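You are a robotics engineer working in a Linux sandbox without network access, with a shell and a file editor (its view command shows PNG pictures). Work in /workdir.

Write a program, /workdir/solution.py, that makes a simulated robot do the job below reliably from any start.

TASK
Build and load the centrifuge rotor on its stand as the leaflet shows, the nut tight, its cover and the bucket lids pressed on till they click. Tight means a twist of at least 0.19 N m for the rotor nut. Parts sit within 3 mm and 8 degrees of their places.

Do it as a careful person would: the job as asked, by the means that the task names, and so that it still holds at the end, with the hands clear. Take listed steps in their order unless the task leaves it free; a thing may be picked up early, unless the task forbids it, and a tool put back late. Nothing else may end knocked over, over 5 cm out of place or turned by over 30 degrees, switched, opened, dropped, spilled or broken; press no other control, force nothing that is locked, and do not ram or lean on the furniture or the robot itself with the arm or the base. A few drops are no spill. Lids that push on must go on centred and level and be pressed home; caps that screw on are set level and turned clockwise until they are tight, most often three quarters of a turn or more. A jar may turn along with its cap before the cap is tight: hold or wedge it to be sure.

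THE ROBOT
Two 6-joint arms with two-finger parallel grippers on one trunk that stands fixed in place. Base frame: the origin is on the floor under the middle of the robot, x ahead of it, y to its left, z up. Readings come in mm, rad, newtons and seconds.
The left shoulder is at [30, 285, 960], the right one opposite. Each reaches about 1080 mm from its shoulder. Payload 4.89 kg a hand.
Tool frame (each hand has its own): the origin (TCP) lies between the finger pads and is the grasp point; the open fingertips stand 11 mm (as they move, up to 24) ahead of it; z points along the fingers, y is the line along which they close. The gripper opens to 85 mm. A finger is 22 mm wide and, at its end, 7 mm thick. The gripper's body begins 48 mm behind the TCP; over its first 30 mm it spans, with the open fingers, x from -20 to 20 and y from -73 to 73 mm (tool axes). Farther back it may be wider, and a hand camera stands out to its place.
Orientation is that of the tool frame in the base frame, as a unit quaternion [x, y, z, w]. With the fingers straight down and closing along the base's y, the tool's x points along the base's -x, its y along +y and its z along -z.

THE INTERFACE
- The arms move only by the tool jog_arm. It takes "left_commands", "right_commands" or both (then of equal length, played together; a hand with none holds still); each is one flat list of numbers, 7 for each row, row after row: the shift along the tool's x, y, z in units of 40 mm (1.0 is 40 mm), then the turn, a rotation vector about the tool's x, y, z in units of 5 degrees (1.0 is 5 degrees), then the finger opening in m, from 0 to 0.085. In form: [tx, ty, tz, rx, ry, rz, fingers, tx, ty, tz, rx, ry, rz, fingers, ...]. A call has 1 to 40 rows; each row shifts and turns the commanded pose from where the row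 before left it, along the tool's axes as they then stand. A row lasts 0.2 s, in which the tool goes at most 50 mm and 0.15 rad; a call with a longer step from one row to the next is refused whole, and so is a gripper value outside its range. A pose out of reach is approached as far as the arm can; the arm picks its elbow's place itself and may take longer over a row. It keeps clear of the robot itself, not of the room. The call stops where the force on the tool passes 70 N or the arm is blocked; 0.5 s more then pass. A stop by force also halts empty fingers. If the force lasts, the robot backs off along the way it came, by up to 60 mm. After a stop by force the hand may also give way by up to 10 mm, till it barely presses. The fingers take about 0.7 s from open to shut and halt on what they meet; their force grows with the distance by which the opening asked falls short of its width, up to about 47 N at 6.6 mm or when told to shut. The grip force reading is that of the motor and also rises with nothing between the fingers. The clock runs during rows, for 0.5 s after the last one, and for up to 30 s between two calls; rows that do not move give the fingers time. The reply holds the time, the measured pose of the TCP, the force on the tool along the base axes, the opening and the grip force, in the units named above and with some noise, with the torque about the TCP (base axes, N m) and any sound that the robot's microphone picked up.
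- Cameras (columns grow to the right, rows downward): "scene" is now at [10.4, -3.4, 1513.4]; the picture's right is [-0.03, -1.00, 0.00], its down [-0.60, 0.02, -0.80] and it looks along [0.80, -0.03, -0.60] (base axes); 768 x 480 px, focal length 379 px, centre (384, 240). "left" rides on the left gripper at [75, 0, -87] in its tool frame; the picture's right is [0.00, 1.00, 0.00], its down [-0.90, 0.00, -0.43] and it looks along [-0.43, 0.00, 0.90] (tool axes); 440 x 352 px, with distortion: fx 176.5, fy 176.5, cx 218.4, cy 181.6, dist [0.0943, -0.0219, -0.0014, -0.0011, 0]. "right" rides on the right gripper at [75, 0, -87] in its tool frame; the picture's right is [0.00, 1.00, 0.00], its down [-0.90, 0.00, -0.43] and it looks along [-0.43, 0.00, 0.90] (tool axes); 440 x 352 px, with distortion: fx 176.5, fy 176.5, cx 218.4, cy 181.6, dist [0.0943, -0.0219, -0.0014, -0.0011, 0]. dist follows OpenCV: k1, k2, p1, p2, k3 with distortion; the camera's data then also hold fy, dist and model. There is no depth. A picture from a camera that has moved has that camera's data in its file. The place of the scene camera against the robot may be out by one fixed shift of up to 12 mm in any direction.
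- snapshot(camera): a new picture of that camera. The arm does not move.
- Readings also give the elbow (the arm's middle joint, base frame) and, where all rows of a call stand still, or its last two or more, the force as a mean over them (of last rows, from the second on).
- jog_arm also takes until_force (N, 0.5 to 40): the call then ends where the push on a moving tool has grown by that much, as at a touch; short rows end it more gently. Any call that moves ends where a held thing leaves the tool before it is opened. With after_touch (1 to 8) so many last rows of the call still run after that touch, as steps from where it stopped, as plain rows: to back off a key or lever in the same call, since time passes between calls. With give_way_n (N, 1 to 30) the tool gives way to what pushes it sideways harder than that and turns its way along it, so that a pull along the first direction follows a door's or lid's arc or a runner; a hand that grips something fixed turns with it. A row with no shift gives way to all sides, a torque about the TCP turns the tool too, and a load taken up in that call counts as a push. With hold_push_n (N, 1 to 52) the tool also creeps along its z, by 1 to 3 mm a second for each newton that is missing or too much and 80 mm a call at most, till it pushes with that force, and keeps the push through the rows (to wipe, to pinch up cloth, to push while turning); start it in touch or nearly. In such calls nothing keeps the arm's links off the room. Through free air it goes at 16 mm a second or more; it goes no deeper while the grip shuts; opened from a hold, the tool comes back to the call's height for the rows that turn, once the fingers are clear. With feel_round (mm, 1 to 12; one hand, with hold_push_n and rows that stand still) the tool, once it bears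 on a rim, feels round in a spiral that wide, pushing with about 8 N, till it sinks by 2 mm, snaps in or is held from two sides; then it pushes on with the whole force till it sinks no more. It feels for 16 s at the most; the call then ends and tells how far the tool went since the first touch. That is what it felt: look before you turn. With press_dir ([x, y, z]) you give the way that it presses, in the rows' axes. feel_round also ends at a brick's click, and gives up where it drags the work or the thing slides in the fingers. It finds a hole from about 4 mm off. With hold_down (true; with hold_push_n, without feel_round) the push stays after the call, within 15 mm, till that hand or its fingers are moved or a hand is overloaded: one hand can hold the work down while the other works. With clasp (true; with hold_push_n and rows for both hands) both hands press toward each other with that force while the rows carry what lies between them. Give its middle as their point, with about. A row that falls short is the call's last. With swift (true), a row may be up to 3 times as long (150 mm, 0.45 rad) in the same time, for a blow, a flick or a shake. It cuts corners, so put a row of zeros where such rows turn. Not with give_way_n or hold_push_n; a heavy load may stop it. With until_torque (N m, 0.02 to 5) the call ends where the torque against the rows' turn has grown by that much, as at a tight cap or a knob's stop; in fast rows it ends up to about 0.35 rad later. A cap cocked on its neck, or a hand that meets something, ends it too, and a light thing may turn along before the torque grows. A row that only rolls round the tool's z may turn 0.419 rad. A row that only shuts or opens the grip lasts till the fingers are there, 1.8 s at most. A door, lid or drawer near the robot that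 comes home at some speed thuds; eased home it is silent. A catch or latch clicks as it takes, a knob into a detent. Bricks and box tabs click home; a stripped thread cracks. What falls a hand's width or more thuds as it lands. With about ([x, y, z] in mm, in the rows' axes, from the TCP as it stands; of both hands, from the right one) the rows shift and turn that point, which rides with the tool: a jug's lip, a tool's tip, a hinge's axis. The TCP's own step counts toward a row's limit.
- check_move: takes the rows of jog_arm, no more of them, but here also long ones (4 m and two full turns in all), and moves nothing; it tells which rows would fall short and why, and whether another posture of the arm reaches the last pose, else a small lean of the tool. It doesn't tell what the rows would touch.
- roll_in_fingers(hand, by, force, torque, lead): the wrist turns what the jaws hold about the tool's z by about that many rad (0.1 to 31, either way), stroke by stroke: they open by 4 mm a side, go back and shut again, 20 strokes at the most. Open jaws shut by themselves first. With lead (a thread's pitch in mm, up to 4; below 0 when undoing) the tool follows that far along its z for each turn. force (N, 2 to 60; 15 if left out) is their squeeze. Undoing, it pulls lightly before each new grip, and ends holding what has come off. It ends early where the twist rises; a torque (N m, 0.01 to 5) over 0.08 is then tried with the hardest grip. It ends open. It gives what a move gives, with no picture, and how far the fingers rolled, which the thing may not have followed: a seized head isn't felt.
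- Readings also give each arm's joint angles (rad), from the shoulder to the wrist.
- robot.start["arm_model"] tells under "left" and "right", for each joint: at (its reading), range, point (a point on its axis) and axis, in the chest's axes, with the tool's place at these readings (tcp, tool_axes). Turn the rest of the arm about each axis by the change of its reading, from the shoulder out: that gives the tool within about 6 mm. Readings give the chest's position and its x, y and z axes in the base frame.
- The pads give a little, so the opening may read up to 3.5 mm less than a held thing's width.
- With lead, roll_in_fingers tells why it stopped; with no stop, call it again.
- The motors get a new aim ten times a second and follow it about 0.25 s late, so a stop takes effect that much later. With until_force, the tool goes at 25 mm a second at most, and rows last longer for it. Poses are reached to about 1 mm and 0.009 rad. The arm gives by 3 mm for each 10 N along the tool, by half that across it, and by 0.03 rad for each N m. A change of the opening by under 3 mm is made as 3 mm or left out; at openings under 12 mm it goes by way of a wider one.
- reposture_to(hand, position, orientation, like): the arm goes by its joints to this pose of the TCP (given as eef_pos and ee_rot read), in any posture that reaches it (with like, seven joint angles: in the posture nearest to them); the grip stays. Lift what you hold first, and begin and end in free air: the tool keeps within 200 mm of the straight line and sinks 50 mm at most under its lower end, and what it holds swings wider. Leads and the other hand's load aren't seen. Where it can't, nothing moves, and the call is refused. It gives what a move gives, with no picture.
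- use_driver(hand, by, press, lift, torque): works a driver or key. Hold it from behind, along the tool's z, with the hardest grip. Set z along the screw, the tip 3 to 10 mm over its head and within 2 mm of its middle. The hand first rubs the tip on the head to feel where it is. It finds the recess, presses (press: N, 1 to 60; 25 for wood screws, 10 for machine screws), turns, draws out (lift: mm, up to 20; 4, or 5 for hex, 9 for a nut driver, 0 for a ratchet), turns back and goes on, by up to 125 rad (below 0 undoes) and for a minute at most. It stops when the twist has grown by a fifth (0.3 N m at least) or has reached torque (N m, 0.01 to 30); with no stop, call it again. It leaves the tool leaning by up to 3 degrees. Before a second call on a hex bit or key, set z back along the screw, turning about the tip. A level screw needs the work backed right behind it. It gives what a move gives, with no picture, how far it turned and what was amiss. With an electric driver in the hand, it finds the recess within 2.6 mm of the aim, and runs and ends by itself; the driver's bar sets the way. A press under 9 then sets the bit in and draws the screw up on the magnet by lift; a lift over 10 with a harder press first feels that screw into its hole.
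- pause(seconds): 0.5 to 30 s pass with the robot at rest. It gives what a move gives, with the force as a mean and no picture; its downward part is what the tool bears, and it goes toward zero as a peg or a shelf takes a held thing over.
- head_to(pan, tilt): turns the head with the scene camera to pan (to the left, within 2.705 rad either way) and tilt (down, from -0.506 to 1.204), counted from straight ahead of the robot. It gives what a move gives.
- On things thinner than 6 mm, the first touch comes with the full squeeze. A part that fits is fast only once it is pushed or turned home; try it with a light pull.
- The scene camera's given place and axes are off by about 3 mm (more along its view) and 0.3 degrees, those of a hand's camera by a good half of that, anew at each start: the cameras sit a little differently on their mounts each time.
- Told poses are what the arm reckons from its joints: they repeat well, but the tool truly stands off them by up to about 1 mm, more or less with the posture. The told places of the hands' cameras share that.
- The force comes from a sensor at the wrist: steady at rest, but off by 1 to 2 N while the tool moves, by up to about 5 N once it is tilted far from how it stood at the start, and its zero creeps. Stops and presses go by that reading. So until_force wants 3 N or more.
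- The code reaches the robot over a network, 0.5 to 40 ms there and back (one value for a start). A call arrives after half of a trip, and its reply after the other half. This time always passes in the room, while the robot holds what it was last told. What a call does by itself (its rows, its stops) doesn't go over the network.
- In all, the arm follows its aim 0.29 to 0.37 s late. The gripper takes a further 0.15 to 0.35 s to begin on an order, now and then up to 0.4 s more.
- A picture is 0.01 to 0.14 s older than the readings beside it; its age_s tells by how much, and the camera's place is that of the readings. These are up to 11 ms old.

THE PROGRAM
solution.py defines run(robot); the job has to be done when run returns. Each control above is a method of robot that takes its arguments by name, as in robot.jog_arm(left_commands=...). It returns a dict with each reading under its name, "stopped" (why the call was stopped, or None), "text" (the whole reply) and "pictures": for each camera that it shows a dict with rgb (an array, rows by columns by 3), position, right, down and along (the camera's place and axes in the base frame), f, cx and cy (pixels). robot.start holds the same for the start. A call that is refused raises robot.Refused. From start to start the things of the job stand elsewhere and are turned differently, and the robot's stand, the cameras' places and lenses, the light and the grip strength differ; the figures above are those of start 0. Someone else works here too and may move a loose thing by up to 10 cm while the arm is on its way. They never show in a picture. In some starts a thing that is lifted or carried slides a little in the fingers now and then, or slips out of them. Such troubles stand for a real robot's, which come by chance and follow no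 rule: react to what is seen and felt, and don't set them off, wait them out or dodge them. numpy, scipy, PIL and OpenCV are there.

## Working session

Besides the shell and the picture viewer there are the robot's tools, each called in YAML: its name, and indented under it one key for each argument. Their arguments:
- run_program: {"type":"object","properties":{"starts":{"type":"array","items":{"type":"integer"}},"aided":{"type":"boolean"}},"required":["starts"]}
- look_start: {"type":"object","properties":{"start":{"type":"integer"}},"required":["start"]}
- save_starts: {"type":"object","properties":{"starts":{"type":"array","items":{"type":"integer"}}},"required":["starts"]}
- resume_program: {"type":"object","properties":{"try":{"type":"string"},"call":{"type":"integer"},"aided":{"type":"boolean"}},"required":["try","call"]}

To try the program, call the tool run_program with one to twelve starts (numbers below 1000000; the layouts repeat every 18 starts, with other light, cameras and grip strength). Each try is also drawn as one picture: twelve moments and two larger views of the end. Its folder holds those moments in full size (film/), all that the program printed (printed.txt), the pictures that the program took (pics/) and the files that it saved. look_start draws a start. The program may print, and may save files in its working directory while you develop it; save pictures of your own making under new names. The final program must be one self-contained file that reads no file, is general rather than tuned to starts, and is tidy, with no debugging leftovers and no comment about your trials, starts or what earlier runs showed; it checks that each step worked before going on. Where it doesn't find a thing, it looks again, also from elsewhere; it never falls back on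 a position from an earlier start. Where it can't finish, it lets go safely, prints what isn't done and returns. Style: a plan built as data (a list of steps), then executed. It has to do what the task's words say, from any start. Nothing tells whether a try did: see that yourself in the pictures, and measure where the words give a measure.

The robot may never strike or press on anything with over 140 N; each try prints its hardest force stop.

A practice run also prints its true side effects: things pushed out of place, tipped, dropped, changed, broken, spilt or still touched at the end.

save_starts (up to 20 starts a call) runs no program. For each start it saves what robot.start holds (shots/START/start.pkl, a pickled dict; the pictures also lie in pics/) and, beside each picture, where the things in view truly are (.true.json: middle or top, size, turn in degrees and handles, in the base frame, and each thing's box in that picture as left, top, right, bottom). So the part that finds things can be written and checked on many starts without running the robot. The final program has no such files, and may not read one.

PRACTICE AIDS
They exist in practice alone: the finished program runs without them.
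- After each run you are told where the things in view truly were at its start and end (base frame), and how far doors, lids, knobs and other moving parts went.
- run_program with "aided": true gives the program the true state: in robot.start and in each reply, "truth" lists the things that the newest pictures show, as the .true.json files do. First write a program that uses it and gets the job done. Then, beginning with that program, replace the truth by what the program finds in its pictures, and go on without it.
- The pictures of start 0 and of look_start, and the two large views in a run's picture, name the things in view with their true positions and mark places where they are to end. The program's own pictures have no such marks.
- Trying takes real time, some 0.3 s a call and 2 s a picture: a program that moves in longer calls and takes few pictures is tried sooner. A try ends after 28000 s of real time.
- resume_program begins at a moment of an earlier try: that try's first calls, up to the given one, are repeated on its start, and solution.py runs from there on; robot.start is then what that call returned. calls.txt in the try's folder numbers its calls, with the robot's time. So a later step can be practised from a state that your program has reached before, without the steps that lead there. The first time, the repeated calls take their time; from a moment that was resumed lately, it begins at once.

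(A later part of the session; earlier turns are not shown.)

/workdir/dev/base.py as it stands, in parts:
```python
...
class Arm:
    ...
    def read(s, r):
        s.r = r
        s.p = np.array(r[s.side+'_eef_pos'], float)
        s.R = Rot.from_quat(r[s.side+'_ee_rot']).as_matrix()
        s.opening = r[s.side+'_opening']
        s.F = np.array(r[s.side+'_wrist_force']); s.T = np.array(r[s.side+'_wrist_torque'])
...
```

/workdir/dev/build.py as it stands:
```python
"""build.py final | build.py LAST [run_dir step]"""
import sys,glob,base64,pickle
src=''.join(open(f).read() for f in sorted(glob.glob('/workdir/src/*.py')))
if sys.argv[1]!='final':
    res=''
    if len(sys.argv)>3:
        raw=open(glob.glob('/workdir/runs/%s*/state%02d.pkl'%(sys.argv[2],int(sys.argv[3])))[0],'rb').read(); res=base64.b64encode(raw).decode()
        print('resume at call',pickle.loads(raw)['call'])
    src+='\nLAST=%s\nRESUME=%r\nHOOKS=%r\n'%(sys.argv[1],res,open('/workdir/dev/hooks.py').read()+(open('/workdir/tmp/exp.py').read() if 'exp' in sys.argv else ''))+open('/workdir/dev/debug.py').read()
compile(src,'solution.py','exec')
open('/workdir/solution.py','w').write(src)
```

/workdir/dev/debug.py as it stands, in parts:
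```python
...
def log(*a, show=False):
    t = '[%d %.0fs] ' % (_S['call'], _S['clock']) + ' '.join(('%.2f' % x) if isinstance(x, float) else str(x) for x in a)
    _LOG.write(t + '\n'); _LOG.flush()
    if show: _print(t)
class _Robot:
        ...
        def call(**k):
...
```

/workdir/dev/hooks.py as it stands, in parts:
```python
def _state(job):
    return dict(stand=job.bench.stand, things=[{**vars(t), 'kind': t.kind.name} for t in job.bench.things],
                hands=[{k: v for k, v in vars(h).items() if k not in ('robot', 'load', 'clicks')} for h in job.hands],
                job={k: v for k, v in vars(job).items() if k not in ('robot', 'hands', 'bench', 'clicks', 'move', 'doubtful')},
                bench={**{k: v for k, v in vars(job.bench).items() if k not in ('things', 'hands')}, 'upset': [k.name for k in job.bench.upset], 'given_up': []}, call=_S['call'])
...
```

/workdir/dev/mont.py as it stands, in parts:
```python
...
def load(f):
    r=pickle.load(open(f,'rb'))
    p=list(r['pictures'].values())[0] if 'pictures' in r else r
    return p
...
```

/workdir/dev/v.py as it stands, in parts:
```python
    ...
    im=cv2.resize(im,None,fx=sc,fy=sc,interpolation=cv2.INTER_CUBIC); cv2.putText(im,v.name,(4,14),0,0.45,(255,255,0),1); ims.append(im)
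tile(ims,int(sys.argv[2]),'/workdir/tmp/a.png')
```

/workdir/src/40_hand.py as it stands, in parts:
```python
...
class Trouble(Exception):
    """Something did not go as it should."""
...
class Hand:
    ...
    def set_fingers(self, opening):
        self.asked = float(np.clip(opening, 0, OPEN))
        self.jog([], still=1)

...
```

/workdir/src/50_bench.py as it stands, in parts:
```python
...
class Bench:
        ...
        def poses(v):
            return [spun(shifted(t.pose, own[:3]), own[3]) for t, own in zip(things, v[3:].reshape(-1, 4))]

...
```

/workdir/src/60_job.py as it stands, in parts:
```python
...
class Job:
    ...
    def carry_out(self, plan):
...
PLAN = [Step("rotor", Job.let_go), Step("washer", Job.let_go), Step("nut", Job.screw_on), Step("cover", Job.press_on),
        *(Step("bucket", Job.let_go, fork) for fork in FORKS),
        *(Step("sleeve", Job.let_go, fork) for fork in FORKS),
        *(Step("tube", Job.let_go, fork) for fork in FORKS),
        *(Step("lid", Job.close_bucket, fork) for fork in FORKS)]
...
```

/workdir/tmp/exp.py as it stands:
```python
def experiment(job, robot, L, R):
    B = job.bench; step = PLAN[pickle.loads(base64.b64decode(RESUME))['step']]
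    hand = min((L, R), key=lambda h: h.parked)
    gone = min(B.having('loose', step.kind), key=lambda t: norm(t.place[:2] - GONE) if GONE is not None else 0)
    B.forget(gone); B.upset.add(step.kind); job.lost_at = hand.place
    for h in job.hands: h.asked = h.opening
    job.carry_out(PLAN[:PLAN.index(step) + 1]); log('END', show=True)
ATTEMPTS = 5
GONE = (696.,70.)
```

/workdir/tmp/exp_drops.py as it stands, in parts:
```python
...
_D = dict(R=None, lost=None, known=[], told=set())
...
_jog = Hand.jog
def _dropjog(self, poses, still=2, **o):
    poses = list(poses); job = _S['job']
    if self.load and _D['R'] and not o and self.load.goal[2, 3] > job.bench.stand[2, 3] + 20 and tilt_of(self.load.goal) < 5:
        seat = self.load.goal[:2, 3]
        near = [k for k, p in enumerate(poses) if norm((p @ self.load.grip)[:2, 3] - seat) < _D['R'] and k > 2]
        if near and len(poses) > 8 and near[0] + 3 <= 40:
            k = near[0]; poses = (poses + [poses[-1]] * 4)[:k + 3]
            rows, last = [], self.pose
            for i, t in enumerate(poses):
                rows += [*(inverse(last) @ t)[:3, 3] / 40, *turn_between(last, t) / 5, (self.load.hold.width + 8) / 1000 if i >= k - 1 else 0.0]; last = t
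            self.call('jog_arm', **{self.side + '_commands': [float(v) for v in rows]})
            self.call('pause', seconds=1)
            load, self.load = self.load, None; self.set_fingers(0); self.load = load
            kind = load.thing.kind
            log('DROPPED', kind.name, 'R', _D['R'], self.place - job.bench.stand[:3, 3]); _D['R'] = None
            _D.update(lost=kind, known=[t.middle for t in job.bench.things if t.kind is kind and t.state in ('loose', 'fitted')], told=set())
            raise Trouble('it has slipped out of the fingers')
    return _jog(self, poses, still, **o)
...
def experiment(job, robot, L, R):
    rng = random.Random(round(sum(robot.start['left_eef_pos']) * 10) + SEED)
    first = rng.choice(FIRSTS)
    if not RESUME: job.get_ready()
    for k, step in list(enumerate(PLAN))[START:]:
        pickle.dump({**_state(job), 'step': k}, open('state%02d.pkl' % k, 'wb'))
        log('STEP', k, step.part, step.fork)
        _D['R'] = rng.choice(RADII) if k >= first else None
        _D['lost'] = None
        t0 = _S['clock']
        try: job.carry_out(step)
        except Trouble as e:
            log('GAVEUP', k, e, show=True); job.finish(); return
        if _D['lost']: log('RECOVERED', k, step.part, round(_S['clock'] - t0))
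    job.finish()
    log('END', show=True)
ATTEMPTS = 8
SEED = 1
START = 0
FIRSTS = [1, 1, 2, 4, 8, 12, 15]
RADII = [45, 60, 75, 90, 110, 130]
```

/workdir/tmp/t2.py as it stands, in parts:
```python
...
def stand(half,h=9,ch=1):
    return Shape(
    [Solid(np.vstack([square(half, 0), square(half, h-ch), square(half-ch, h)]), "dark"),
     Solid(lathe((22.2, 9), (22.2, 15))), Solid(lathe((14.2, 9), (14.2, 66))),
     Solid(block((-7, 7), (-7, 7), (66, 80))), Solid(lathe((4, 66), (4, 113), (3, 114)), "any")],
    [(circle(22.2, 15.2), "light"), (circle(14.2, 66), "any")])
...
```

run_program:
  starts: [100,101,102,103,104,105,106,107,108,109,110,111]

```text
start 100: the program ran to its end; ended at 1075 s after 433 calls; force stops 0; side effects: none; picture: runs/039_start100/film.png
truly, at the start (base frame, mm): centrifuge rotor middle [697.0, 284.0, 916.0], turned -80.0 degrees; clamp washer middle [674.0, 68.0, 903.0], turned -97.0 degrees; rotor bucket middle [938.0, -100.0, 939.0], turned -79.0 degrees; tube sleeve middle [835.0, -132.0, 923.0], turned -117.0 degrees; crude oil tube middle [846.0, 369.0, 956.0], turned -61.0 degrees; rotor bucket middle [884.0, -227.0, 939.0], turned -84.0 degrees; tube sleeve middle [764.0, -107.0, 923.0], turned -93.0 degrees; crude oil tube middle [873.0, 320.0, 956.0], turned -61.0 degrees; rotor bucket middle [893.0, -305.0, 939.0], turned -67.0 degrees; tube sleeve middle [759.0, -193.0, 923.0], turned -69.0 degrees; crude oil tube middle [900.0, 271.0, 956.0], turned -61.0 degrees; rotor bucket middle [904.0, -396.0, 939.0], turned -76.0 degrees; tube sleeve middle [718.0, -321.0, 923.0], turned -104.0 degrees; crude oil tube middle [927.0, 222.0, 956.0], turned -61.0 degrees; rotor nut middle [695.0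, 129.0, 910.0], turned -93.0 degrees; nut cover middle [600.0, -57.0, 906.0], turned -124.0 degrees
truly, at the end (base frame, mm): centrifuge rotor middle [820.0, 50.0, 982.0], turned -89.0 degrees; clamp washer middle [820.0, 50.0, 1001.0], turned -96.0 degrees; rotor bucket middle [819.0, 117.0, 961.0], turned -89.0 degrees; crude oil tube middle [752.0, 51.0, 979.0], turned -90.0 degrees; rotor bucket middle [821.0, -16.0, 961.0], turned -89.0 degrees; tube sleeve middle [819.0, 117.0, 985.0], turned -74.0 degrees; crude oil tube middle [821.0, -17.0, 979.0], turned -83.0 degrees; rotor bucket middle [886.0, 52.0, 961.0], turned 1.0 degrees; tube sleeve middle [821.0, -17.0, 985.0], turned -66.0 degrees; crude oil tube middle [818.0, 117.0, 979.0], turned -61.0 degrees; rotor bucket middle [753.0, 50.0, 961.0], turned 1.0 degrees; tube sleeve middle [753.0, 50.0, 985.0], turned -90.0 degrees; rotor nut middle [820.0, 50.0, 1015.0], turned -95.0 degrees; nut cover middle [820.0, 50.0, 1025.0], turned -114.0 degrees; bucket lid middle [886.0, 52.0, 1014.0], turned -108.0 degrees; bucket lid middle [819.0, 117.0, 1014.0], turned -66.0 degrees
The rotor is built and loaded.

start 101: the program ran to its end; ended at 1058 s after 419 calls; force stops 0; side effects: none; picture: runs/039_start101/film.png
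truly, at the start (base frame, mm): centrifuge rotor middle [705.0, 308.0, 916.0], turned -104.0 degrees; clamp washer middle [644.0, 88.0, 903.0], turned -87.0 degrees; rotor bucket middle [871.0, -99.0, 939.0], turned -72.0 degrees; tube sleeve middle [692.0, -36.0, 923.0], turned -71.0 degrees; crude oil tube middle [891.0, 369.0, 956.0], turned -101.0 degrees; rotor bucket middle [879.0, -214.0, 939.0], turned -115.0 degrees; tube sleeve middle [661.0, -189.0, 923.0], turned -56.0 degrees; crude oil tube middle [881.0, 314.0, 956.0], turned -101.0 degrees; rotor bucket middle [991.0, -262.0, 939.0], turned -82.0 degrees; tube sleeve middle [879.0, -294.0, 923.0], turned -66.0 degrees; crude oil tube middle [871.0, 259.0, 956.0], turned -101.0 degrees; rotor bucket middle [1002.0, -359.0, 939.0], turned -136.0 degrees; tube sleeve middle [776.0, -321.0, 923.0], turned -89.0 degrees; crude oil tube middle [860.0, 204.0, 956.0], turned -101.0 degrees; rotor nut middle [720.0, 164.0, 910.0], turned -121.0 degrees; nut cover middle [671.0, 26.0, 906.0], turned -103.0 degrees
truly, at the end (base frame, mm): centrifuge rotor middle [820.0, 50.0, 982.0], turned -89.0 degrees; clamp washer middle [820.0, 50.0, 1001.0], turned -86.0 degrees; rotor bucket middle [886.0, 51.0, 961.0], turned 0.0 degrees; rotor bucket middle [819.0, 116.0, 961.0], turned -90.0 degrees; crude oil tube middle [819.0, -15.0, 979.0], turned -119.0 degrees; rotor bucket middle [820.0, -16.0, 961.0], turned -90.0 degrees; tube sleeve middle [820.0, -16.0, 985.0], turned -48.0 degrees; rotor bucket middle [755.0, 50.0, 961.0], turned -179.0 degrees; tube sleeve middle [755.0, 51.0, 985.0], turned -71.0 degrees; crude oil tube middle [755.0, 51.0, 979.0], turned 176.0 degrees; rotor nut middle [820.0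, 50.0, 1015.0], turned -131.0 degrees; nut cover middle [820.0, 50.0, 1025.0], turned -93.0 degrees; bucket lid middle [886.0, 51.0, 1014.0], turned -89.0 degrees; bucket lid middle [819.0, 116.0, 1014.0], turned -68.0 degrees; bucket lid middle [820.0, -16.0, 1014.0], turned -32.0 degrees; bucket lid middle [755.0, 50.0, 1014.0], turned -62.0 degrees
tube for fork 3: the tube is not where it was
The rotor is built and loaded.

start 102: the program ran to its end; ended at 1160 s after 468 calls; force stops 0; side effects: none; picture: runs/039_start102/film.png
truly, at the start (base frame, mm): centrifuge rotor middle [692.0, 266.0, 916.0], turned -66.0 degrees; clamp washer middle [684.0, 123.0, 903.0], turned -81.0 degrees; rotor bucket middle [862.0, -138.0, 939.0], turned -77.0 degrees; tube sleeve middle [695.0, -149.0, 923.0], turned -101.0 degrees; crude oil tube middle [870.0, 445.0, 956.0], turned -96.0 degrees; rotor bucket middle [953.0, -192.0, 939.0], turned -108.0 degrees; tube sleeve middle [769.0, -190.0, 923.0], turned -116.0 degrees; crude oil tube middle [864.0, 389.0, 956.0], turned -96.0 degrees; rotor bucket middle [932.0, -280.0, 939.0], turned -122.0 degrees; tube sleeve middle [850.0, -271.0, 923.0], turned -78.0 degrees; crude oil tube middle [858.0, 334.0, 956.0], turned -96.0 degrees; rotor bucket middle [911.0, -411.0, 939.0], turned -122.0 degrees; tube sleeve middle [819.0, -343.0, 923.0], turned -112.0 degrees; crude oil tube middle [852.0, 278.0, 956.0], turned -96.0 degrees; rotor nut middle [628.0, 48.0, 910.0], turned -60.0 degrees; nut cover middle [693.0, 34.0, 906.0], turned -70.0 degrees
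truly, at the end (base frame, mm): centrifuge rotor middle [820.0, 50.0, 982.0], turned -90.0 degrees; clamp washer middle [820.0, 50.0, 1001.0], turned -82.0 degrees; rotor bucket middle [886.0, 50.0, 961.0], turned 0.0 degrees; crude oil tube middle [820.0, -14.0, 979.0], turned -168.0 degrees; rotor bucket middle [821.0, 117.0, 961.0], turned -90.0 degrees; crude oil tube middle [753.0, 51.0, 979.0], turned -126.0 degrees; rotor bucket middle [754.0, 51.0, 961.0], turned -179.0 degrees; tube sleeve middle [753.0, 51.0, 985.0], turned -44.0 degrees; rotor bucket middle [820.0, -15.0, 961.0], turned -90.0 degrees; tube sleeve middle [820.0, -15.0, 985.0], turned 135.0 degrees; rotor nut middle [820.0, 50.0, 1015.0], turned -51.0 degrees; nut cover middle [820.0, 50.0, 1025.0], turned -50.0 degrees; bucket lid middle [821.0, 117.0, 1014.0], turned -108.0 degrees; bucket lid middle [886.0, 50.0, 1014.0], turned -47.0 degrees; bucket lid middle [820.0, -15.0, 1014.0], turned -52.0 degrees; bucket lid middle [754.0, 51.0, 1014.0], turned -96.0 degrees
sleeve for fork 3: the sleeve is not where it was
sleeve for fork 3: it has slipped out of the fingers
The rotor is built and loaded.

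start 103: the program ran to its end; ended at 1050 s after 418 calls; force stops 0; side effects: none; picture: runs/039_start103/film.png
truly, at the start (base frame, mm): centrifuge rotor middle [693.0, 269.0, 916.0], turned -103.0 degrees; clamp washer middle [690.0, 41.0, 903.0], turned -94.0 degrees; rotor bucket middle [878.0, -121.0, 939.0], turned -46.0 degrees; tube sleeve middle [752.0, -125.0, 923.0], turned -114.0 degrees; crude oil tube middle [873.0, 395.0, 956.0], turned -68.0 degrees; rotor bucket middle [844.0, -205.0, 939.0], turned -104.0 degrees; tube sleeve middle [740.0, -229.0, 923.0], turned -100.0 degrees; crude oil tube middle [894.0, 343.0, 956.0], turned -68.0 degrees; rotor bucket middle [840.0, -275.0, 939.0], turned -89.0 degrees; tube sleeve middle [738.0, -315.0, 923.0], turned -104.0 degrees; crude oil tube middle [916.0, 291.0, 956.0], turned -68.0 degrees; rotor bucket middle [872.0, -399.0, 939.0], turned -101.0 degrees; tube sleeve middle [762.0, -425.0, 923.0], turned -74.0 degrees; crude oil tube middle [937.0, 240.0, 956.0], turned -68.0 degrees; rotor nut middle [727.0, -56.0, 910.0], turned -121.0 degrees; nut cover middle [659.0, -43.0, 906.0], turned -95.0 degrees
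truly, at the end (base frame, mm): centrifuge rotor middle [820.0, 50.0, 982.0], turned -90.0 degrees; clamp washer middle [820.0, 50.0, 1001.0], turned -96.0 degrees; rotor bucket middle [886.0, 50.0, 961.0], turned -1.0 degrees; crude oil tube middle [821.0, -15.0, 979.0], turned -98.0 degrees; rotor bucket middle [821.0, 116.0, 961.0], turned -91.0 degrees; tube sleeve middle [821.0, -16.0, 985.0], turned -90.0 degrees; rotor bucket middle [820.0, -16.0, 961.0], turned -91.0 degrees; tube sleeve middle [754.0, 52.0, 985.0], turned -86.0 degrees; rotor bucket middle [754.0, 51.0, 961.0], turned -1.0 degrees; crude oil tube middle [753.0, 52.0, 979.0], turned -88.0 degrees; rotor nut middle [820.0, 50.0, 1015.0], turned -50.0 degrees; nut cover middle [820.0, 50.0, 1025.0], turned -126.0 degrees; bucket lid middle [821.0, 116.0, 1014.0], turned -78.0 degrees; bucket lid middle [886.0, 50.0, 1014.0], turned -68.0 degrees; bucket lid middle [820.0, -16.0, 1014.0], turned -108.0 degrees; bucket lid middle [754.0, 51.0, 1014.0], turned -106.0 degrees
The rotor is built and loaded.

start 104: the program ran to its end; ended at 1068 s after 427 calls; force stops 0; side effects: none; picture: runs/039_start104/film.png
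truly, at the start (base frame, mm): centrifuge rotor middle [672.0, 288.0, 916.0], turned -88.0 degrees; clamp washer middle [596.0, 62.0, 903.0], turned -90.0 degrees; rotor bucket middle [873.0, -114.0, 939.0], turned -57.0 degrees; tube sleeve middle [684.0, -73.0, 923.0], turned -84.0 degrees; crude oil tube middle [855.0, 395.0, 956.0], turned -69.0 degrees; rotor bucket middle [973.0, -183.0, 939.0], turned -126.0 degrees; tube sleeve middle [763.0, -88.0, 923.0], turned -100.0 degrees; crude oil tube middle [875.0, 343.0, 956.0], turned -69.0 degrees; rotor bucket middle [932.0, -267.0, 939.0], turned -80.0 degrees; tube sleeve middle [770.0, -305.0, 923.0], turned -90.0 degrees; crude oil tube middle [895.0, 290.0, 956.0], turned -69.0 degrees; rotor bucket middle [843.0, -262.0, 939.0], turned -111.0 degrees; tube sleeve middle [869.0, -403.0, 923.0], turned -111.0 degrees; crude oil tube middle [914.0, 238.0, 956.0], turned -69.0 degrees; rotor nut middle [731.0, 163.0, 910.0], turned -83.0 degrees; nut cover middle [648.0, -16.0, 906.0], turned -61.0 degrees
truly, at the end (base frame, mm): centrifuge rotor middle [820.0, 50.0, 982.0], turned -91.0 degrees; clamp washer middle [820.0, 50.0, 1001.0], turned -101.0 degrees; rotor bucket middle [886.0, 49.0, 961.0], turned -1.0 degrees; crude oil tube middle [753.0, 52.0, 979.0], turned -101.0 degrees; rotor bucket middle [821.0, 115.0, 961.0], turned -91.0 degrees; crude oil tube middle [818.0, -15.0, 979.0], turned -80.0 degrees; rotor bucket middle [754.0, 52.0, 961.0], turned -1.0 degrees; tube sleeve middle [818.0, -15.0, 985.0], turned -69.0 degrees; rotor bucket middle [818.0, -15.0, 961.0], turned -91.0 degrees; tube sleeve middle [754.0, 52.0, 985.0], turned -80.0 degrees; rotor nut middle [820.0, 50.0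, 1015.0], turned -81.0 degrees; nut cover middle [820.0, 50.0, 1025.0], turned -50.0 degrees; bucket lid middle [821.0, 115.0, 1014.0], turned -84.0 degrees; bucket lid middle [886.0, 49.0, 1014.0], turned -54.0 degrees; bucket lid middle [818.0, -15.0, 1014.0], turned -103.0 degrees; bucket lid middle [754.0, 52.0, 1014.0], turned -46.0 degrees
The rotor is built and loaded.

start 105: the program ran to its end; ended at 1062 s after 420 calls; force stops 0; side effects: none; picture: runs/039_start105/film.png
truly, at the start (base frame, mm): centrifuge rotor middle [705.0, 310.0, 916.0], turned -91.0 degrees; clamp washer middle [613.0, 159.0, 903.0], turned -102.0 degrees; rotor bucket middle [894.0, -114.0, 939.0], turned -67.0 degrees; tube sleeve middle [800.0, -87.0, 923.0], turned -68.0 degrees; crude oil tube middle [856.0, 458.0, 956.0], turned -85.0 degrees; rotor bucket middle [841.0, -206.0, 939.0], turned -104.0 degrees; tube sleeve middle [720.0, -212.0, 923.0], turned -94.0 degrees; crude oil tube middle [860.0, 402.0, 956.0], turned -85.0 degrees; rotor bucket middle [878.0, -293.0, 939.0], turned -117.0 degrees; tube sleeve middle [760.0, -279.0, 923.0], turned -93.0 degrees; crude oil tube middle [864.0, 346.0, 956.0], turned -85.0 degrees; rotor bucket middle [958.0, -385.0, 939.0], turned -87.0 degrees; tube sleeve middle [758.0, -411.0, 923.0], turned -57.0 degrees; crude oil tube middle [869.0, 291.0, 956.0], turned -85.0 degrees; rotor nut middle [670.0, 56.0, 910.0], turned -82.0 degrees; nut cover middle [597.0, -13.0, 906.0], turned -100.0 degrees
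truly, at the end (base frame, mm): centrifuge rotor middle [820.0, 50.0, 982.0], turned -90.0 degrees; clamp washer middle [820.0, 50.0, 1001.0], turned -97.0 degrees; rotor bucket middle [886.0, 51.0, 961.0], turned 0.0 degrees; rotor bucket middle [821.0, 116.0, 961.0], turned -91.0 degrees; rotor bucket middle [820.0, -16.0, 961.0], turned -90.0 degrees; rotor bucket middle [755.0, 50.0, 961.0], turned 0.0 degrees; tube sleeve middle [755.0, 50.0, 985.0], turned -27.0 degrees; crude oil tube middle [755.0, 50.0, 979.0], turned -105.0 degrees; rotor nut middle [820.0, 50.0, 1015.0], turned -149.0 degrees; nut cover middle [820.0, 50.0, 1025.0], turned -81.0 degrees; bucket lid middle [887.0, 51.0, 1014.0], turned -68.0 degrees; bucket lid middle [821.0, 116.0, 1014.0], turned -95.0 degrees; bucket lid middle [820.0, -16.0, 1014.0], turned -113.0 degrees; bucket lid middle [755.0, 50.0, 1014.0], turned -54.0 degrees
bucket for fork 1: the bucket is not where it was
The rotor is built and loaded.

start 106: the program ran to its end; ended at 1091 s after 435 calls; force stops 0; side effects: none; picture: runs/039_start106/film.png
truly, at the start (base frame, mm): centrifuge rotor middle [740.0, 271.0, 916.0], turned -83.0 degrees; clamp washer middle [654.0, 72.0, 903.0], turned -85.0 degrees; rotor bucket middle [860.0, -139.0, 939.0], turned -120.0 degrees; tube sleeve middle [781.0, -83.0, 923.0], turned -85.0 degrees; crude oil tube middle [886.0, 365.0, 956.0], turned -79.0 degrees; rotor bucket middle [951.0, -201.0, 939.0], turned -82.0 degrees; tube sleeve middle [757.0, -203.0, 923.0], turned -74.0 degrees; crude oil tube middle [897.0, 310.0, 956.0], turned -79.0 degrees; rotor bucket middle [883.0, -291.0, 939.0], turned -81.0 degrees; tube sleeve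 middle [747.0, -272.0, 923.0], turned -114.0 degrees; crude oil tube middle [907.0, 255.0, 956.0], turned -79.0 degrees; rotor bucket middle [978.0, -315.0, 939.0], turned -125.0 degrees; tube sleeve middle [767.0, -366.0, 923.0], turned -107.0 degrees; crude oil tube middle [918.0, 200.0, 956.0], turned -79.0 degrees; rotor nut middle [684.0, -1.0, 910.0], turned -111.0 degrees; nut cover middle [610.0, -64.0, 906.0], turned -94.0 degrees
truly, at the end (base frame, mm): centrifuge rotor middle [820.0, 50.0, 982.0], turned -90.0 degrees; clamp washer middle [820.0, 50.0, 1001.0], turned -84.0 degrees; rotor bucket middle [886.0, 51.0, 961.0], turned -180.0 degrees; crude oil tube middle [752.0, 51.0, 979.0], turned -108.0 degrees; rotor bucket middle [753.0, 51.0, 961.0], turned 0.0 degrees; rotor bucket middle [820.0, -15.0, 961.0], turned -90.0 degrees; tube sleeve middle [820.0, -15.0, 985.0], turned -94.0 degrees; rotor bucket middle [820.0, 117.0, 961.0], turned -90.0 degrees; tube sleeve middle [753.0, 51.0, 985.0], turned -64.0 degrees; crude oil tube middle [819.0, -14.0, 979.0], turned -94.0 degrees; rotor nut middle [820.0, 50.0, 1015.0], turned -96.0 degrees; nut cover middle [820.0, 50.0, 1025.0], turned -83.0 degrees; bucket lid middle [820.0, 117.0, 1014.0], turned -82.0 degrees; bucket lid middle [886.0, 51.0, 1014.0], turned -53.0 degrees; bucket lid middle [820.0, -15.0, 1014.0], turned -42.0 degrees; bucket lid middle [753.0, 51.0, 1014.0], turned -71.0 degrees
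tube for fork 1: it has slipped out of the fingers
The rotor is built and loaded.

start 107: the program ran to its end; ended at 1106 s after 436 calls; force stops 0; side effects: none; picture: runs/039_start107/film.png
truly, at the start (base frame, mm): centrifuge rotor middle [676.0, 283.0, 916.0], turned -87.0 degrees; clamp washer middle [610.0, 138.0, 903.0], turned -95.0 degrees; rotor bucket middle [850.0, -126.0, 939.0], turned -110.0 degrees; tube sleeve middle [688.0, -34.0, 923.0], turned -85.0 degrees; crude oil tube middle [941.0, 393.0, 956.0], turned -108.0 degrees; rotor bucket middle [904.0, -223.0, 939.0], turned -85.0 degrees; tube sleeve middle [712.0, -236.0, 923.0], turned -95.0 degrees; crude oil tube middle [924.0, 340.0, 956.0], turned -108.0 degrees; rotor bucket middle [899.0, -295.0, 939.0], turned -99.0 degrees; tube sleeve middle [800.0, -235.0, 923.0], turned -96.0 degrees; crude oil tube middle [907.0, 286.0, 956.0], turned -108.0 degrees; rotor bucket middle [852.0, -375.0, 939.0], turned -59.0 degrees; tube sleeve middle [693.0, -394.0, 923.0], turned -89.0 degrees; crude oil tube middle [889.0, 233.0, 956.0], turned -108.0 degrees; rotor nut middle [692.0, 85.0, 910.0], turned -77.0 degrees; nut cover middle [628.0, 42.0, 906.0], turned -107.0 degrees
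truly, at the end (base frame, mm): centrifuge rotor middle [820.0, 50.0, 982.0], turned -90.0 degrees; clamp washer middle [820.0, 50.0, 1001.0], turned -98.0 degrees; rotor bucket middle [820.0, 115.0, 961.0], turned -90.0 degrees; crude oil tube middle [819.0, -16.0, 979.0], turned -167.0 degrees; rotor bucket middle [820.0, -16.0, 961.0], turned -90.0 degrees; crude oil tube middle [753.0, 49.0, 979.0], turned -128.0 degrees; rotor bucket middle [754.0, 49.0, 961.0], turned 1.0 degrees; tube sleeve middle [819.0, -16.0, 985.0], turned -75.0 degrees; rotor bucket middle [886.0, 50.0, 961.0], turned 0.0 degrees; tube sleeve middle [753.0, 49.0, 985.0], turned -27.0 degrees; rotor nut middle [820.0, 50.0, 1015.0], turned 149.0 degrees; nut cover middle [820.0, 50.0, 1025.0], turned -107.0 degrees; bucket lid middle [820.0, 115.0, 1014.0], turned -62.0 degrees; bucket lid middle [886.0, 50.0, 1014.0], turned -59.0 degrees; bucket lid middle [754.0, 49.0, 1014.0], turned -74.0 degrees; bucket lid middle [820.0, -16.0, 1014.0], turned -86.0 degrees
bucket for fork 1: it has slipped out of the fingers
The rotor is built and loaded.

start 108: the program ran to its end; ended at 1036 s after 425 calls; force stops 0; side effects: none; picture: runs/039_start108/film.png
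truly, at the start (base frame, mm): centrifuge rotor middle [693.0, 324.0, 916.0], turned -81.0 degrees; clamp washer middle [697.0, 80.0, 903.0], turned -97.0 degrees; rotor bucket middle [967.0, -128.0, 939.0], turned -112.0 degrees; tube sleeve middle [868.0, -181.0, 923.0], turned -119.0 degrees; crude oil tube middle [854.0, 449.0, 956.0], turned -67.0 degrees; rotor bucket middle [977.0, -231.0, 939.0], turned -100.0 degrees; tube sleeve middle [789.0, -131.0, 923.0], turned -98.0 degrees; crude oil tube middle [876.0, 397.0, 956.0], turned -67.0 degrees; rotor bucket middle [931.0, -310.0, 939.0], turned -95.0 degrees; tube sleeve middle [823.0, -263.0, 923.0], turned -91.0 degrees; crude oil tube middle [898.0, 346.0, 956.0], turned -67.0 degrees; rotor bucket middle [847.0, -429.0, 939.0], turned -113.0 degrees; tube sleeve middle [746.0, -260.0, 923.0], turned -100.0 degrees; crude oil tube middle [920.0, 295.0, 956.0], turned -67.0 degrees; rotor nut middle [736.0, 168.0, 910.0], turned -83.0 degrees; nut cover middle [717.0, -48.0, 906.0], turned -66.0 degrees
truly, at the end (base frame, mm): centrifuge rotor middle [820.0, 50.0, 982.0], turned -90.0 degrees; clamp washer middle [820.0, 50.0, 1001.0], turned -98.0 degrees; rotor bucket middle [820.0, 116.0, 961.0], turned -91.0 degrees; tube sleeve middle [819.0, 116.0, 985.0], turned -97.0 degrees; rotor bucket middle [755.0, 51.0, 961.0], turned 0.0 degrees; crude oil tube middle [819.0, -15.0, 979.0], turned -78.0 degrees; rotor bucket middle [886.0, 50.0, 961.0], turned 0.0 degrees; crude oil tube middle [818.0, 116.0, 979.0], turned -77.0 degrees; rotor bucket middle [820.0, -15.0, 961.0], turned -90.0 degrees; tube sleeve middle [819.0, -15.0, 985.0], turned -81.0 degrees; rotor nut middle [820.0,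 50.0, 1015.0], turned -81.0 degrees; nut cover middle [820.0, 50.0, 1025.0], turned -106.0 degrees; bucket lid middle [886.0, 50.0, 1014.0], turned -74.0 degrees; bucket lid middle [820.0, 116.0, 1014.0], turned -129.0 degrees; bucket lid middle [820.0, -15.0, 1014.0], turned -79.0 degrees; bucket lid middle [755.0, 51.0, 1014.0], turned -76.0 degrees
The rotor is built and loaded.

start 109: the program ran to its end; ended at 1077 s after 429 calls; force stops 0; side effects: none; picture: runs/039_start109/film.png
truly, at the start (base frame, mm): centrifuge rotor middle [665.0, 289.0, 916.0], turned -86.0 degrees; clamp washer middle [606.0, 89.0, 903.0], turned -59.0 degrees; rotor bucket middle [880.0, -77.0, 939.0], turned -86.0 degrees; tube sleeve middle [822.0, -144.0, 923.0], turned -67.0 degrees; crude oil tube middle [846.0, 357.0, 956.0], turned -73.0 degrees; rotor bucket middle [877.0, -213.0, 939.0], turned -91.0 degrees; tube sleeve middle [791.0, -206.0, 923.0], turned -90.0 degrees; crude oil tube middle [863.0, 304.0, 956.0], turned -73.0 degrees; rotor bucket middle [973.0, -292.0, 939.0], turned -92.0 degrees; tube sleeve middle [825.0, -283.0, 923.0], turned -83.0 degrees; crude oil tube middle [879.0, 250.0, 956.0], turned -73.0 degrees; rotor bucket middle [929.0, -364.0, 939.0], turned -101.0 degrees; tube sleeve middle [828.0, -427.0, 923.0], turned -93.0 degrees; crude oil tube middle [896.0, 197.0, 956.0], turned -73.0 degrees; rotor nut middle [696.0, 69.0, 910.0], turned -68.0 degrees; nut cover middle [583.0, 11.0, 906.0], turned -92.0 degrees
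truly, at the end (base frame, mm): centrifuge rotor middle [820.0, 50.0, 982.0], turned -89.0 degrees; clamp washer middle [820.0, 50.0, 1001.0], turned -51.0 degrees; rotor bucket middle [819.0, 117.0, 961.0], turned -89.0 degrees; crude oil tube middle [821.0, -16.0, 979.0], turned -100.0 degrees; rotor bucket middle [886.0, 52.0, 961.0], turned 0.0 degrees; rotor bucket middle [754.0, 50.0, 961.0], turned 1.0 degrees; tube sleeve middle [821.0, -16.0, 985.0], turned -67.0 degrees; rotor bucket middle [821.0, -16.0, 961.0], turned -89.0 degrees; tube sleeve middle [753.0, 50.0, 985.0], turned -67.0 degrees; crude oil tube middle [753.0, 51.0, 979.0], turned -77.0 degrees; rotor nut middle [820.0, 50.0, 1015.0], turned -66.0 degrees; nut cover middle [820.0, 50.0, 1025.0], turned -81.0 degrees; bucket lid middle [886.0, 52.0, 1014.0], turned -35.0 degrees; bucket lid middle [819.0, 117.0, 1014.0], turned -93.0 degrees; bucket lid middle [821.0, -16.0, 1014.0], turned -60.0 degrees; bucket lid middle [754.0, 50.0, 1014.0], turned -97.0 degrees
The rotor is built and loaded.

start 110: the program ran to its end; ended at 1038 s after 416 calls; force stops 0; side effects: none; picture: runs/039_start110/film.png
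truly, at the start (base frame, mm): centrifuge rotor middle [691.0, 295.0, 916.0], turned -85.0 degrees; clamp washer middle [755.0, 166.0, 903.0], turned -90.0 degrees; rotor bucket middle [928.0, -132.0, 939.0], turned -121.0 degrees; tube sleeve middle [827.0, -140.0, 923.0], turned -84.0 degrees; crude oil tube middle [862.0, 415.0, 956.0], turned -79.0 degrees; rotor bucket middle [854.0, -237.0, 939.0], turned -89.0 degrees; tube sleeve middle [766.0, -184.0, 923.0], turned -93.0 degrees; crude oil tube middle [872.0, 360.0, 956.0], turned -79.0 degrees; rotor bucket middle [977.0, -268.0, 939.0], turned -98.0 degrees; tube sleeve middle [707.0, -312.0, 923.0], turned -111.0 degrees; crude oil tube middle [883.0, 305.0, 956.0], turned -79.0 degrees; rotor bucket middle [860.0, -342.0, 939.0], turned -122.0 degrees; tube sleeve middle [728.0, -413.0, 923.0], turned -103.0 degrees; crude oil tube middle [893.0, 250.0, 956.0], turned -79.0 degrees; rotor nut middle [594.0, 56.0, 910.0], turned -110.0 degrees; nut cover middle [622.0, -84.0, 906.0], turned -89.0 degrees
truly, at the end (base frame, mm): centrifuge rotor middle [820.0, 50.0, 982.0], turned -90.0 degrees; clamp washer middle [820.0, 50.0, 1001.0], turned -53.0 degrees; rotor bucket middle [886.0, 50.0, 961.0], turned 180.0 degrees; crude oil tube middle [752.0, 52.0, 979.0], turned -110.0 degrees; rotor bucket middle [820.0, -16.0, 961.0], turned -91.0 degrees; crude oil tube middle [820.0, -15.0, 979.0], turned -79.0 degrees; rotor bucket middle [754.0, 51.0, 961.0], turned 0.0 degrees; tube sleeve middle [820.0, -15.0, 985.0], turned -90.0 degrees; rotor bucket middle [821.0, 117.0, 961.0], turned -90.0 degrees; tube sleeve middle [753.0, 52.0, 985.0], turned -68.0 degrees; rotor nut middle [820.0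, 50.0, 1015.0], turned -108.0 degrees; nut cover middle [820.0, 50.0, 1025.0], turned -79.0 degrees; bucket lid middle [886.0, 50.0, 1014.0], turned -77.0 degrees; bucket lid middle [821.0, 117.0, 1014.0], turned -67.0 degrees; bucket lid middle [820.0, -16.0, 1014.0], turned -112.0 degrees; bucket lid middle [753.0, 51.0, 1014.0], turned -88.0 degrees
The rotor is built and loaded.

start 111: the program ran to its end; ended at 1317 s after 513 calls; force stops 0; side effects: none; picture: runs/039_start111/film.png
truly, at the start (base frame, mm): centrifuge rotor middle [710.0, 344.0, 916.0], turned -72.0 degrees; clamp washer middle [686.0, 160.0, 903.0], turned -124.0 degrees; rotor bucket middle [858.0, -99.0, 939.0], turned -106.0 degrees; tube sleeve middle [760.0, -138.0, 923.0], turned -99.0 degrees; crude oil tube middle [864.0, 390.0, 956.0], turned -64.0 degrees; rotor bucket middle [963.0, -197.0, 939.0], turned -69.0 degrees; tube sleeve middle [773.0, -226.0, 923.0], turned -94.0 degrees; crude oil tube middle [888.0, 340.0, 956.0], turned -64.0 degrees; rotor bucket middle [858.0, -215.0, 939.0], turned -107.0 degrees; tube sleeve middle [842.0, -300.0, 923.0], turned -63.0 degrees; crude oil tube middle [912.0, 289.0, 956.0], turned -64.0 degrees; rotor bucket middle [951.0, -410.0, 939.0], turned -122.0 degrees; tube sleeve middle [721.0, -417.0, 923.0], turned -101.0 degrees; crude oil tube middle [937.0, 239.0, 957.0], turned -64.0 degrees; rotor nut middle [647.0, 67.0, 910.0], turned -72.0 degrees; nut cover middle [661.0, -23.0, 906.0], turned -83.0 degrees
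truly, at the end (base frame, mm): centrifuge rotor middle [820.0, 50.0, 982.0], turned -90.0 degrees; clamp washer middle [820.0, 50.0, 1001.0], turned -142.0 degrees; rotor bucket middle [886.0, 51.0, 961.0], turned -180.0 degrees; crude oil tube middle [755.0, 49.0, 979.0], turned -88.0 degrees; rotor bucket middle [820.0, 117.0, 961.0], turned -89.0 degrees; rotor bucket middle [821.0, -16.0, 961.0], turned -90.0 degrees; tube sleeve middle [821.0, -16.0, 985.0], turned -67.0 degrees; crude oil tube middle [821.0, -15.0, 979.0], turned -84.0 degrees; rotor bucket middle [754.0, 49.0, 961.0], turned -179.0 degrees; tube sleeve middle [755.0, 49.0, 985.0], turned -65.0 degrees; rotor nut middle [820.0, 50.0, 1015.0], turned -69.0 degrees; nut cover middle [820.0, 50.0, 1025.0], turned -78.0 degrees; bucket lid middle [886.0, 51.0, 1014.0], turned -90.0 degrees; bucket lid middle [820.0, 117.0, 1014.0], turned -66.0 degrees; bucket lid middle [821.0, -16.0, 1014.0], turned -55.0 degrees; bucket lid middle [754.0, 49.0, 1014.0], turned -65.0 degrees
cover: the cover is not where it was
bucket for fork 2: it has slipped out of the fingers
bucket for fork 2: it has slipped out of the fingers
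sleeve for fork 3: it has slipped out of the fingers
The rotor is built and loaded.
```

```bash
cd /workdir && cp solution.py old/final_039.py && ls runs/039_start100 runs/039_start100/film | head -30; ls runs/039_start100/pics | tail -4; tail -3 runs/039_start100/calls.txt | cut -c1-200
```

```text
runs/039_start100:
calls.txt
film
film.png
pics
printed.txt
solution.py

runs/039_start100/film:
00_0s.png
01_24s.png
02_57s.png
03_82s.png
04_112s.png
05_142s.png
06_348s.png
07_435s.png
08_540s.png
09_668s.png
10_874s.png
11_1075s.png
460_right.json
460_right.png
476_right.json
476_right.png
431 1066.0 s snapshot
432 1072.7 s jog_arm
433 1074.8 s jog_arm
```

View /workdir/runs/039_start100/film.png

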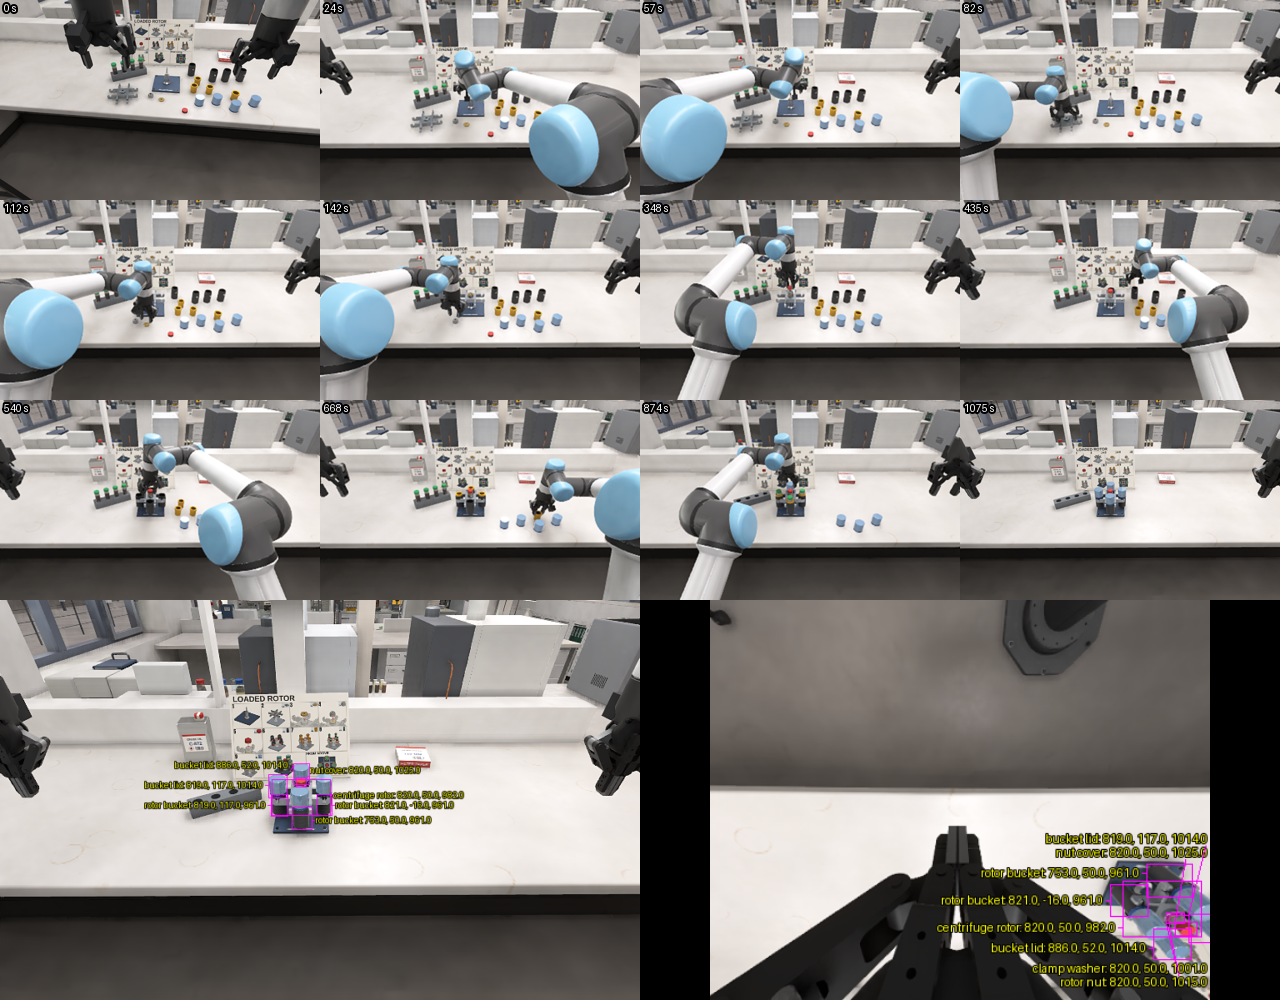

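```bash
cd /workdir && cat > dev/ends.py <<'E'
"""ends.py RUN : the last film frame of each try, cropped round the bench, and its last hand-camera picture"""
import sys,glob,cv2,numpy as np
ims=[]
for d in sorted(glob.glob('/workdir/runs/%s_*'%sys.argv[1])):
    im=cv2.imread(sorted(glob.glob(d+'/film/*.png'))[-1]); h,w=im.shape[:2]
    c=cv2.resize(im[int(h*.36):int(h*.72),int(w*.27):int(w*.72)],(420,210),interpolation=cv2.INTER_CUBIC)
    cv2.putText(c,d.split('_')[-1],(4,16),0,0.55,(0,0,200),2); ims.append(c)
while len(ims)%3: ims.append(ims[0]*0)
cv2.imwrite('/workdir/tmp/a.png',np.vstack([np.hstack(ims[i:i+3]) for i in range(0,len(ims),3)]))
E
python3 dev/ends.py 039
```

```text
(no output)
```

View /workdir/tmp/a.png

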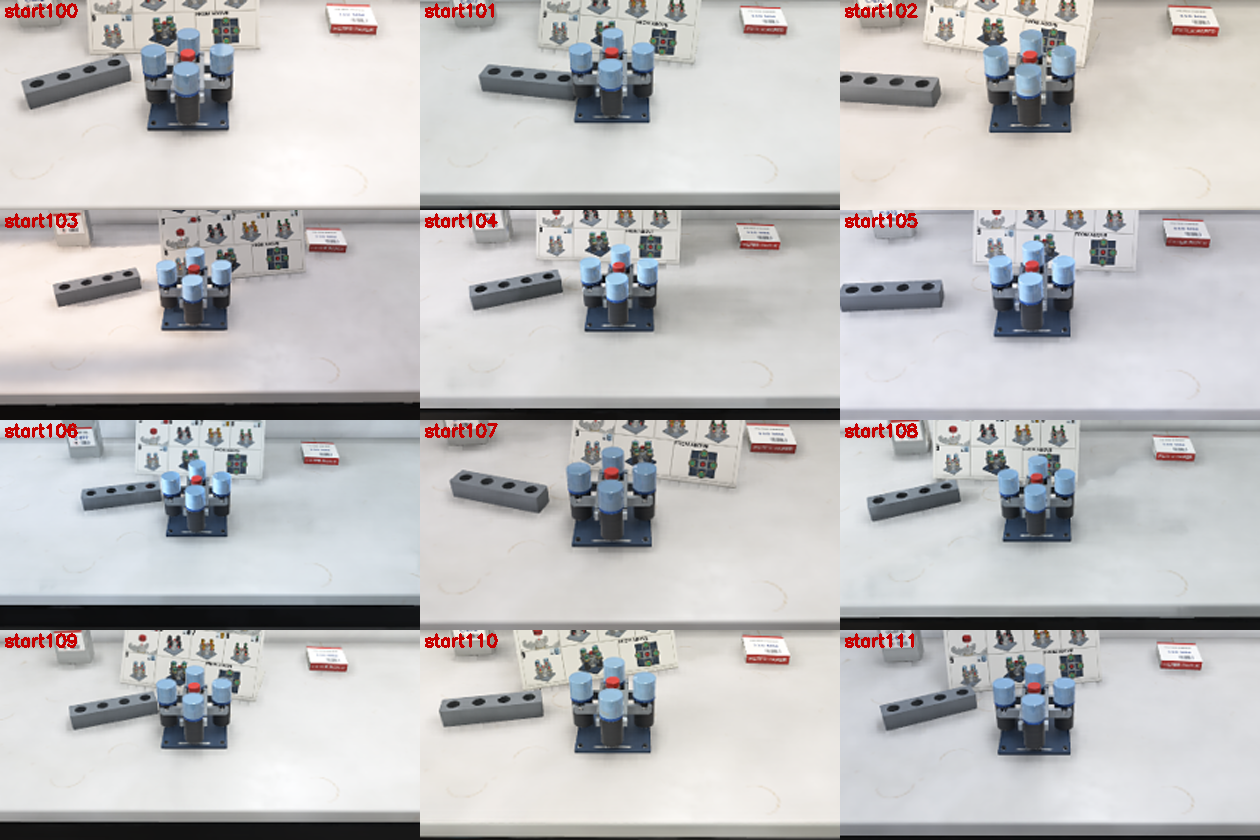

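```bash
cd /workdir && grep -h "roll_in_fingers" runs/032_*/log.txt runs/038_*/log.txt | grep -i "twist" | sed 's/.*| //' | cut -c1-260 | sed -E 's/rolled: [0-9.]+/rolled/' | sort | uniq -c | sort -rn | head -14
python3 - <<'E'
s=open('/workdir/tmp/exp_drops.py').read()
s=s.replace("""    if self.load and _D['R'] and not o and""","""    if self.load and _D['R'] == 'low' and 'until_force' in o and len(poses) > 3 and self.load.goal[2, 3] > job.bench.stand[2, 3] + 20:
        _jog(self, poses[:1], 0)
        load, self.load = self.load, None; self.set_fingers(load.hold.width + 8); self.call('pause', seconds=1); self.set_fingers(0); self.load = load
        kind = load.thing.kind
        log('DROPPED', kind.name, 'R', _D['R'], self.place - job.bench.stand[:3, 3]); _D['R'] = None
        _D.update(lost=kind, known=[t.middle for t in job.bench.things if t.kind is kind and t.state in ('loose', 'fitted')], told=set())
        raise Trouble('it has slipped out of the fingers')
    if self.load and _D['R'] and _D['R'] != 'low' and not o and""")
s=s.replace("""        pickle.dump({**_state(job), 'step': k}, open('state%02d.pkl' % k, 'wb'))
        log('STEP', k, step.part, step.fork)
""","").replace("job.carry_out(step)","job.carry_out(PLAN[:k + 1])")
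s=s.replace("SEED = 1","SEED = 2").replace("FIRSTS = [1, 1, 2, 4, 8, 12, 15]","FIRSTS = [0, 1, 2, 4, 4, 8, 12, 15]").replace("RADII = [45, 60, 75, 90, 110, 130]","RADII = ['low', 'low', 6, 6, 20, 45, 75, 110, None, None, None]")
open('/workdir/tmp/exp_drops.py','w').write(s); open('/workdir/tmp/exp.py','w').write(s)
E
python3 dev/build.py 20 exp
```

```text
     13 fingers rolled strokes: 4 stopped: the twist at the wrist rose to the torque asked for
```

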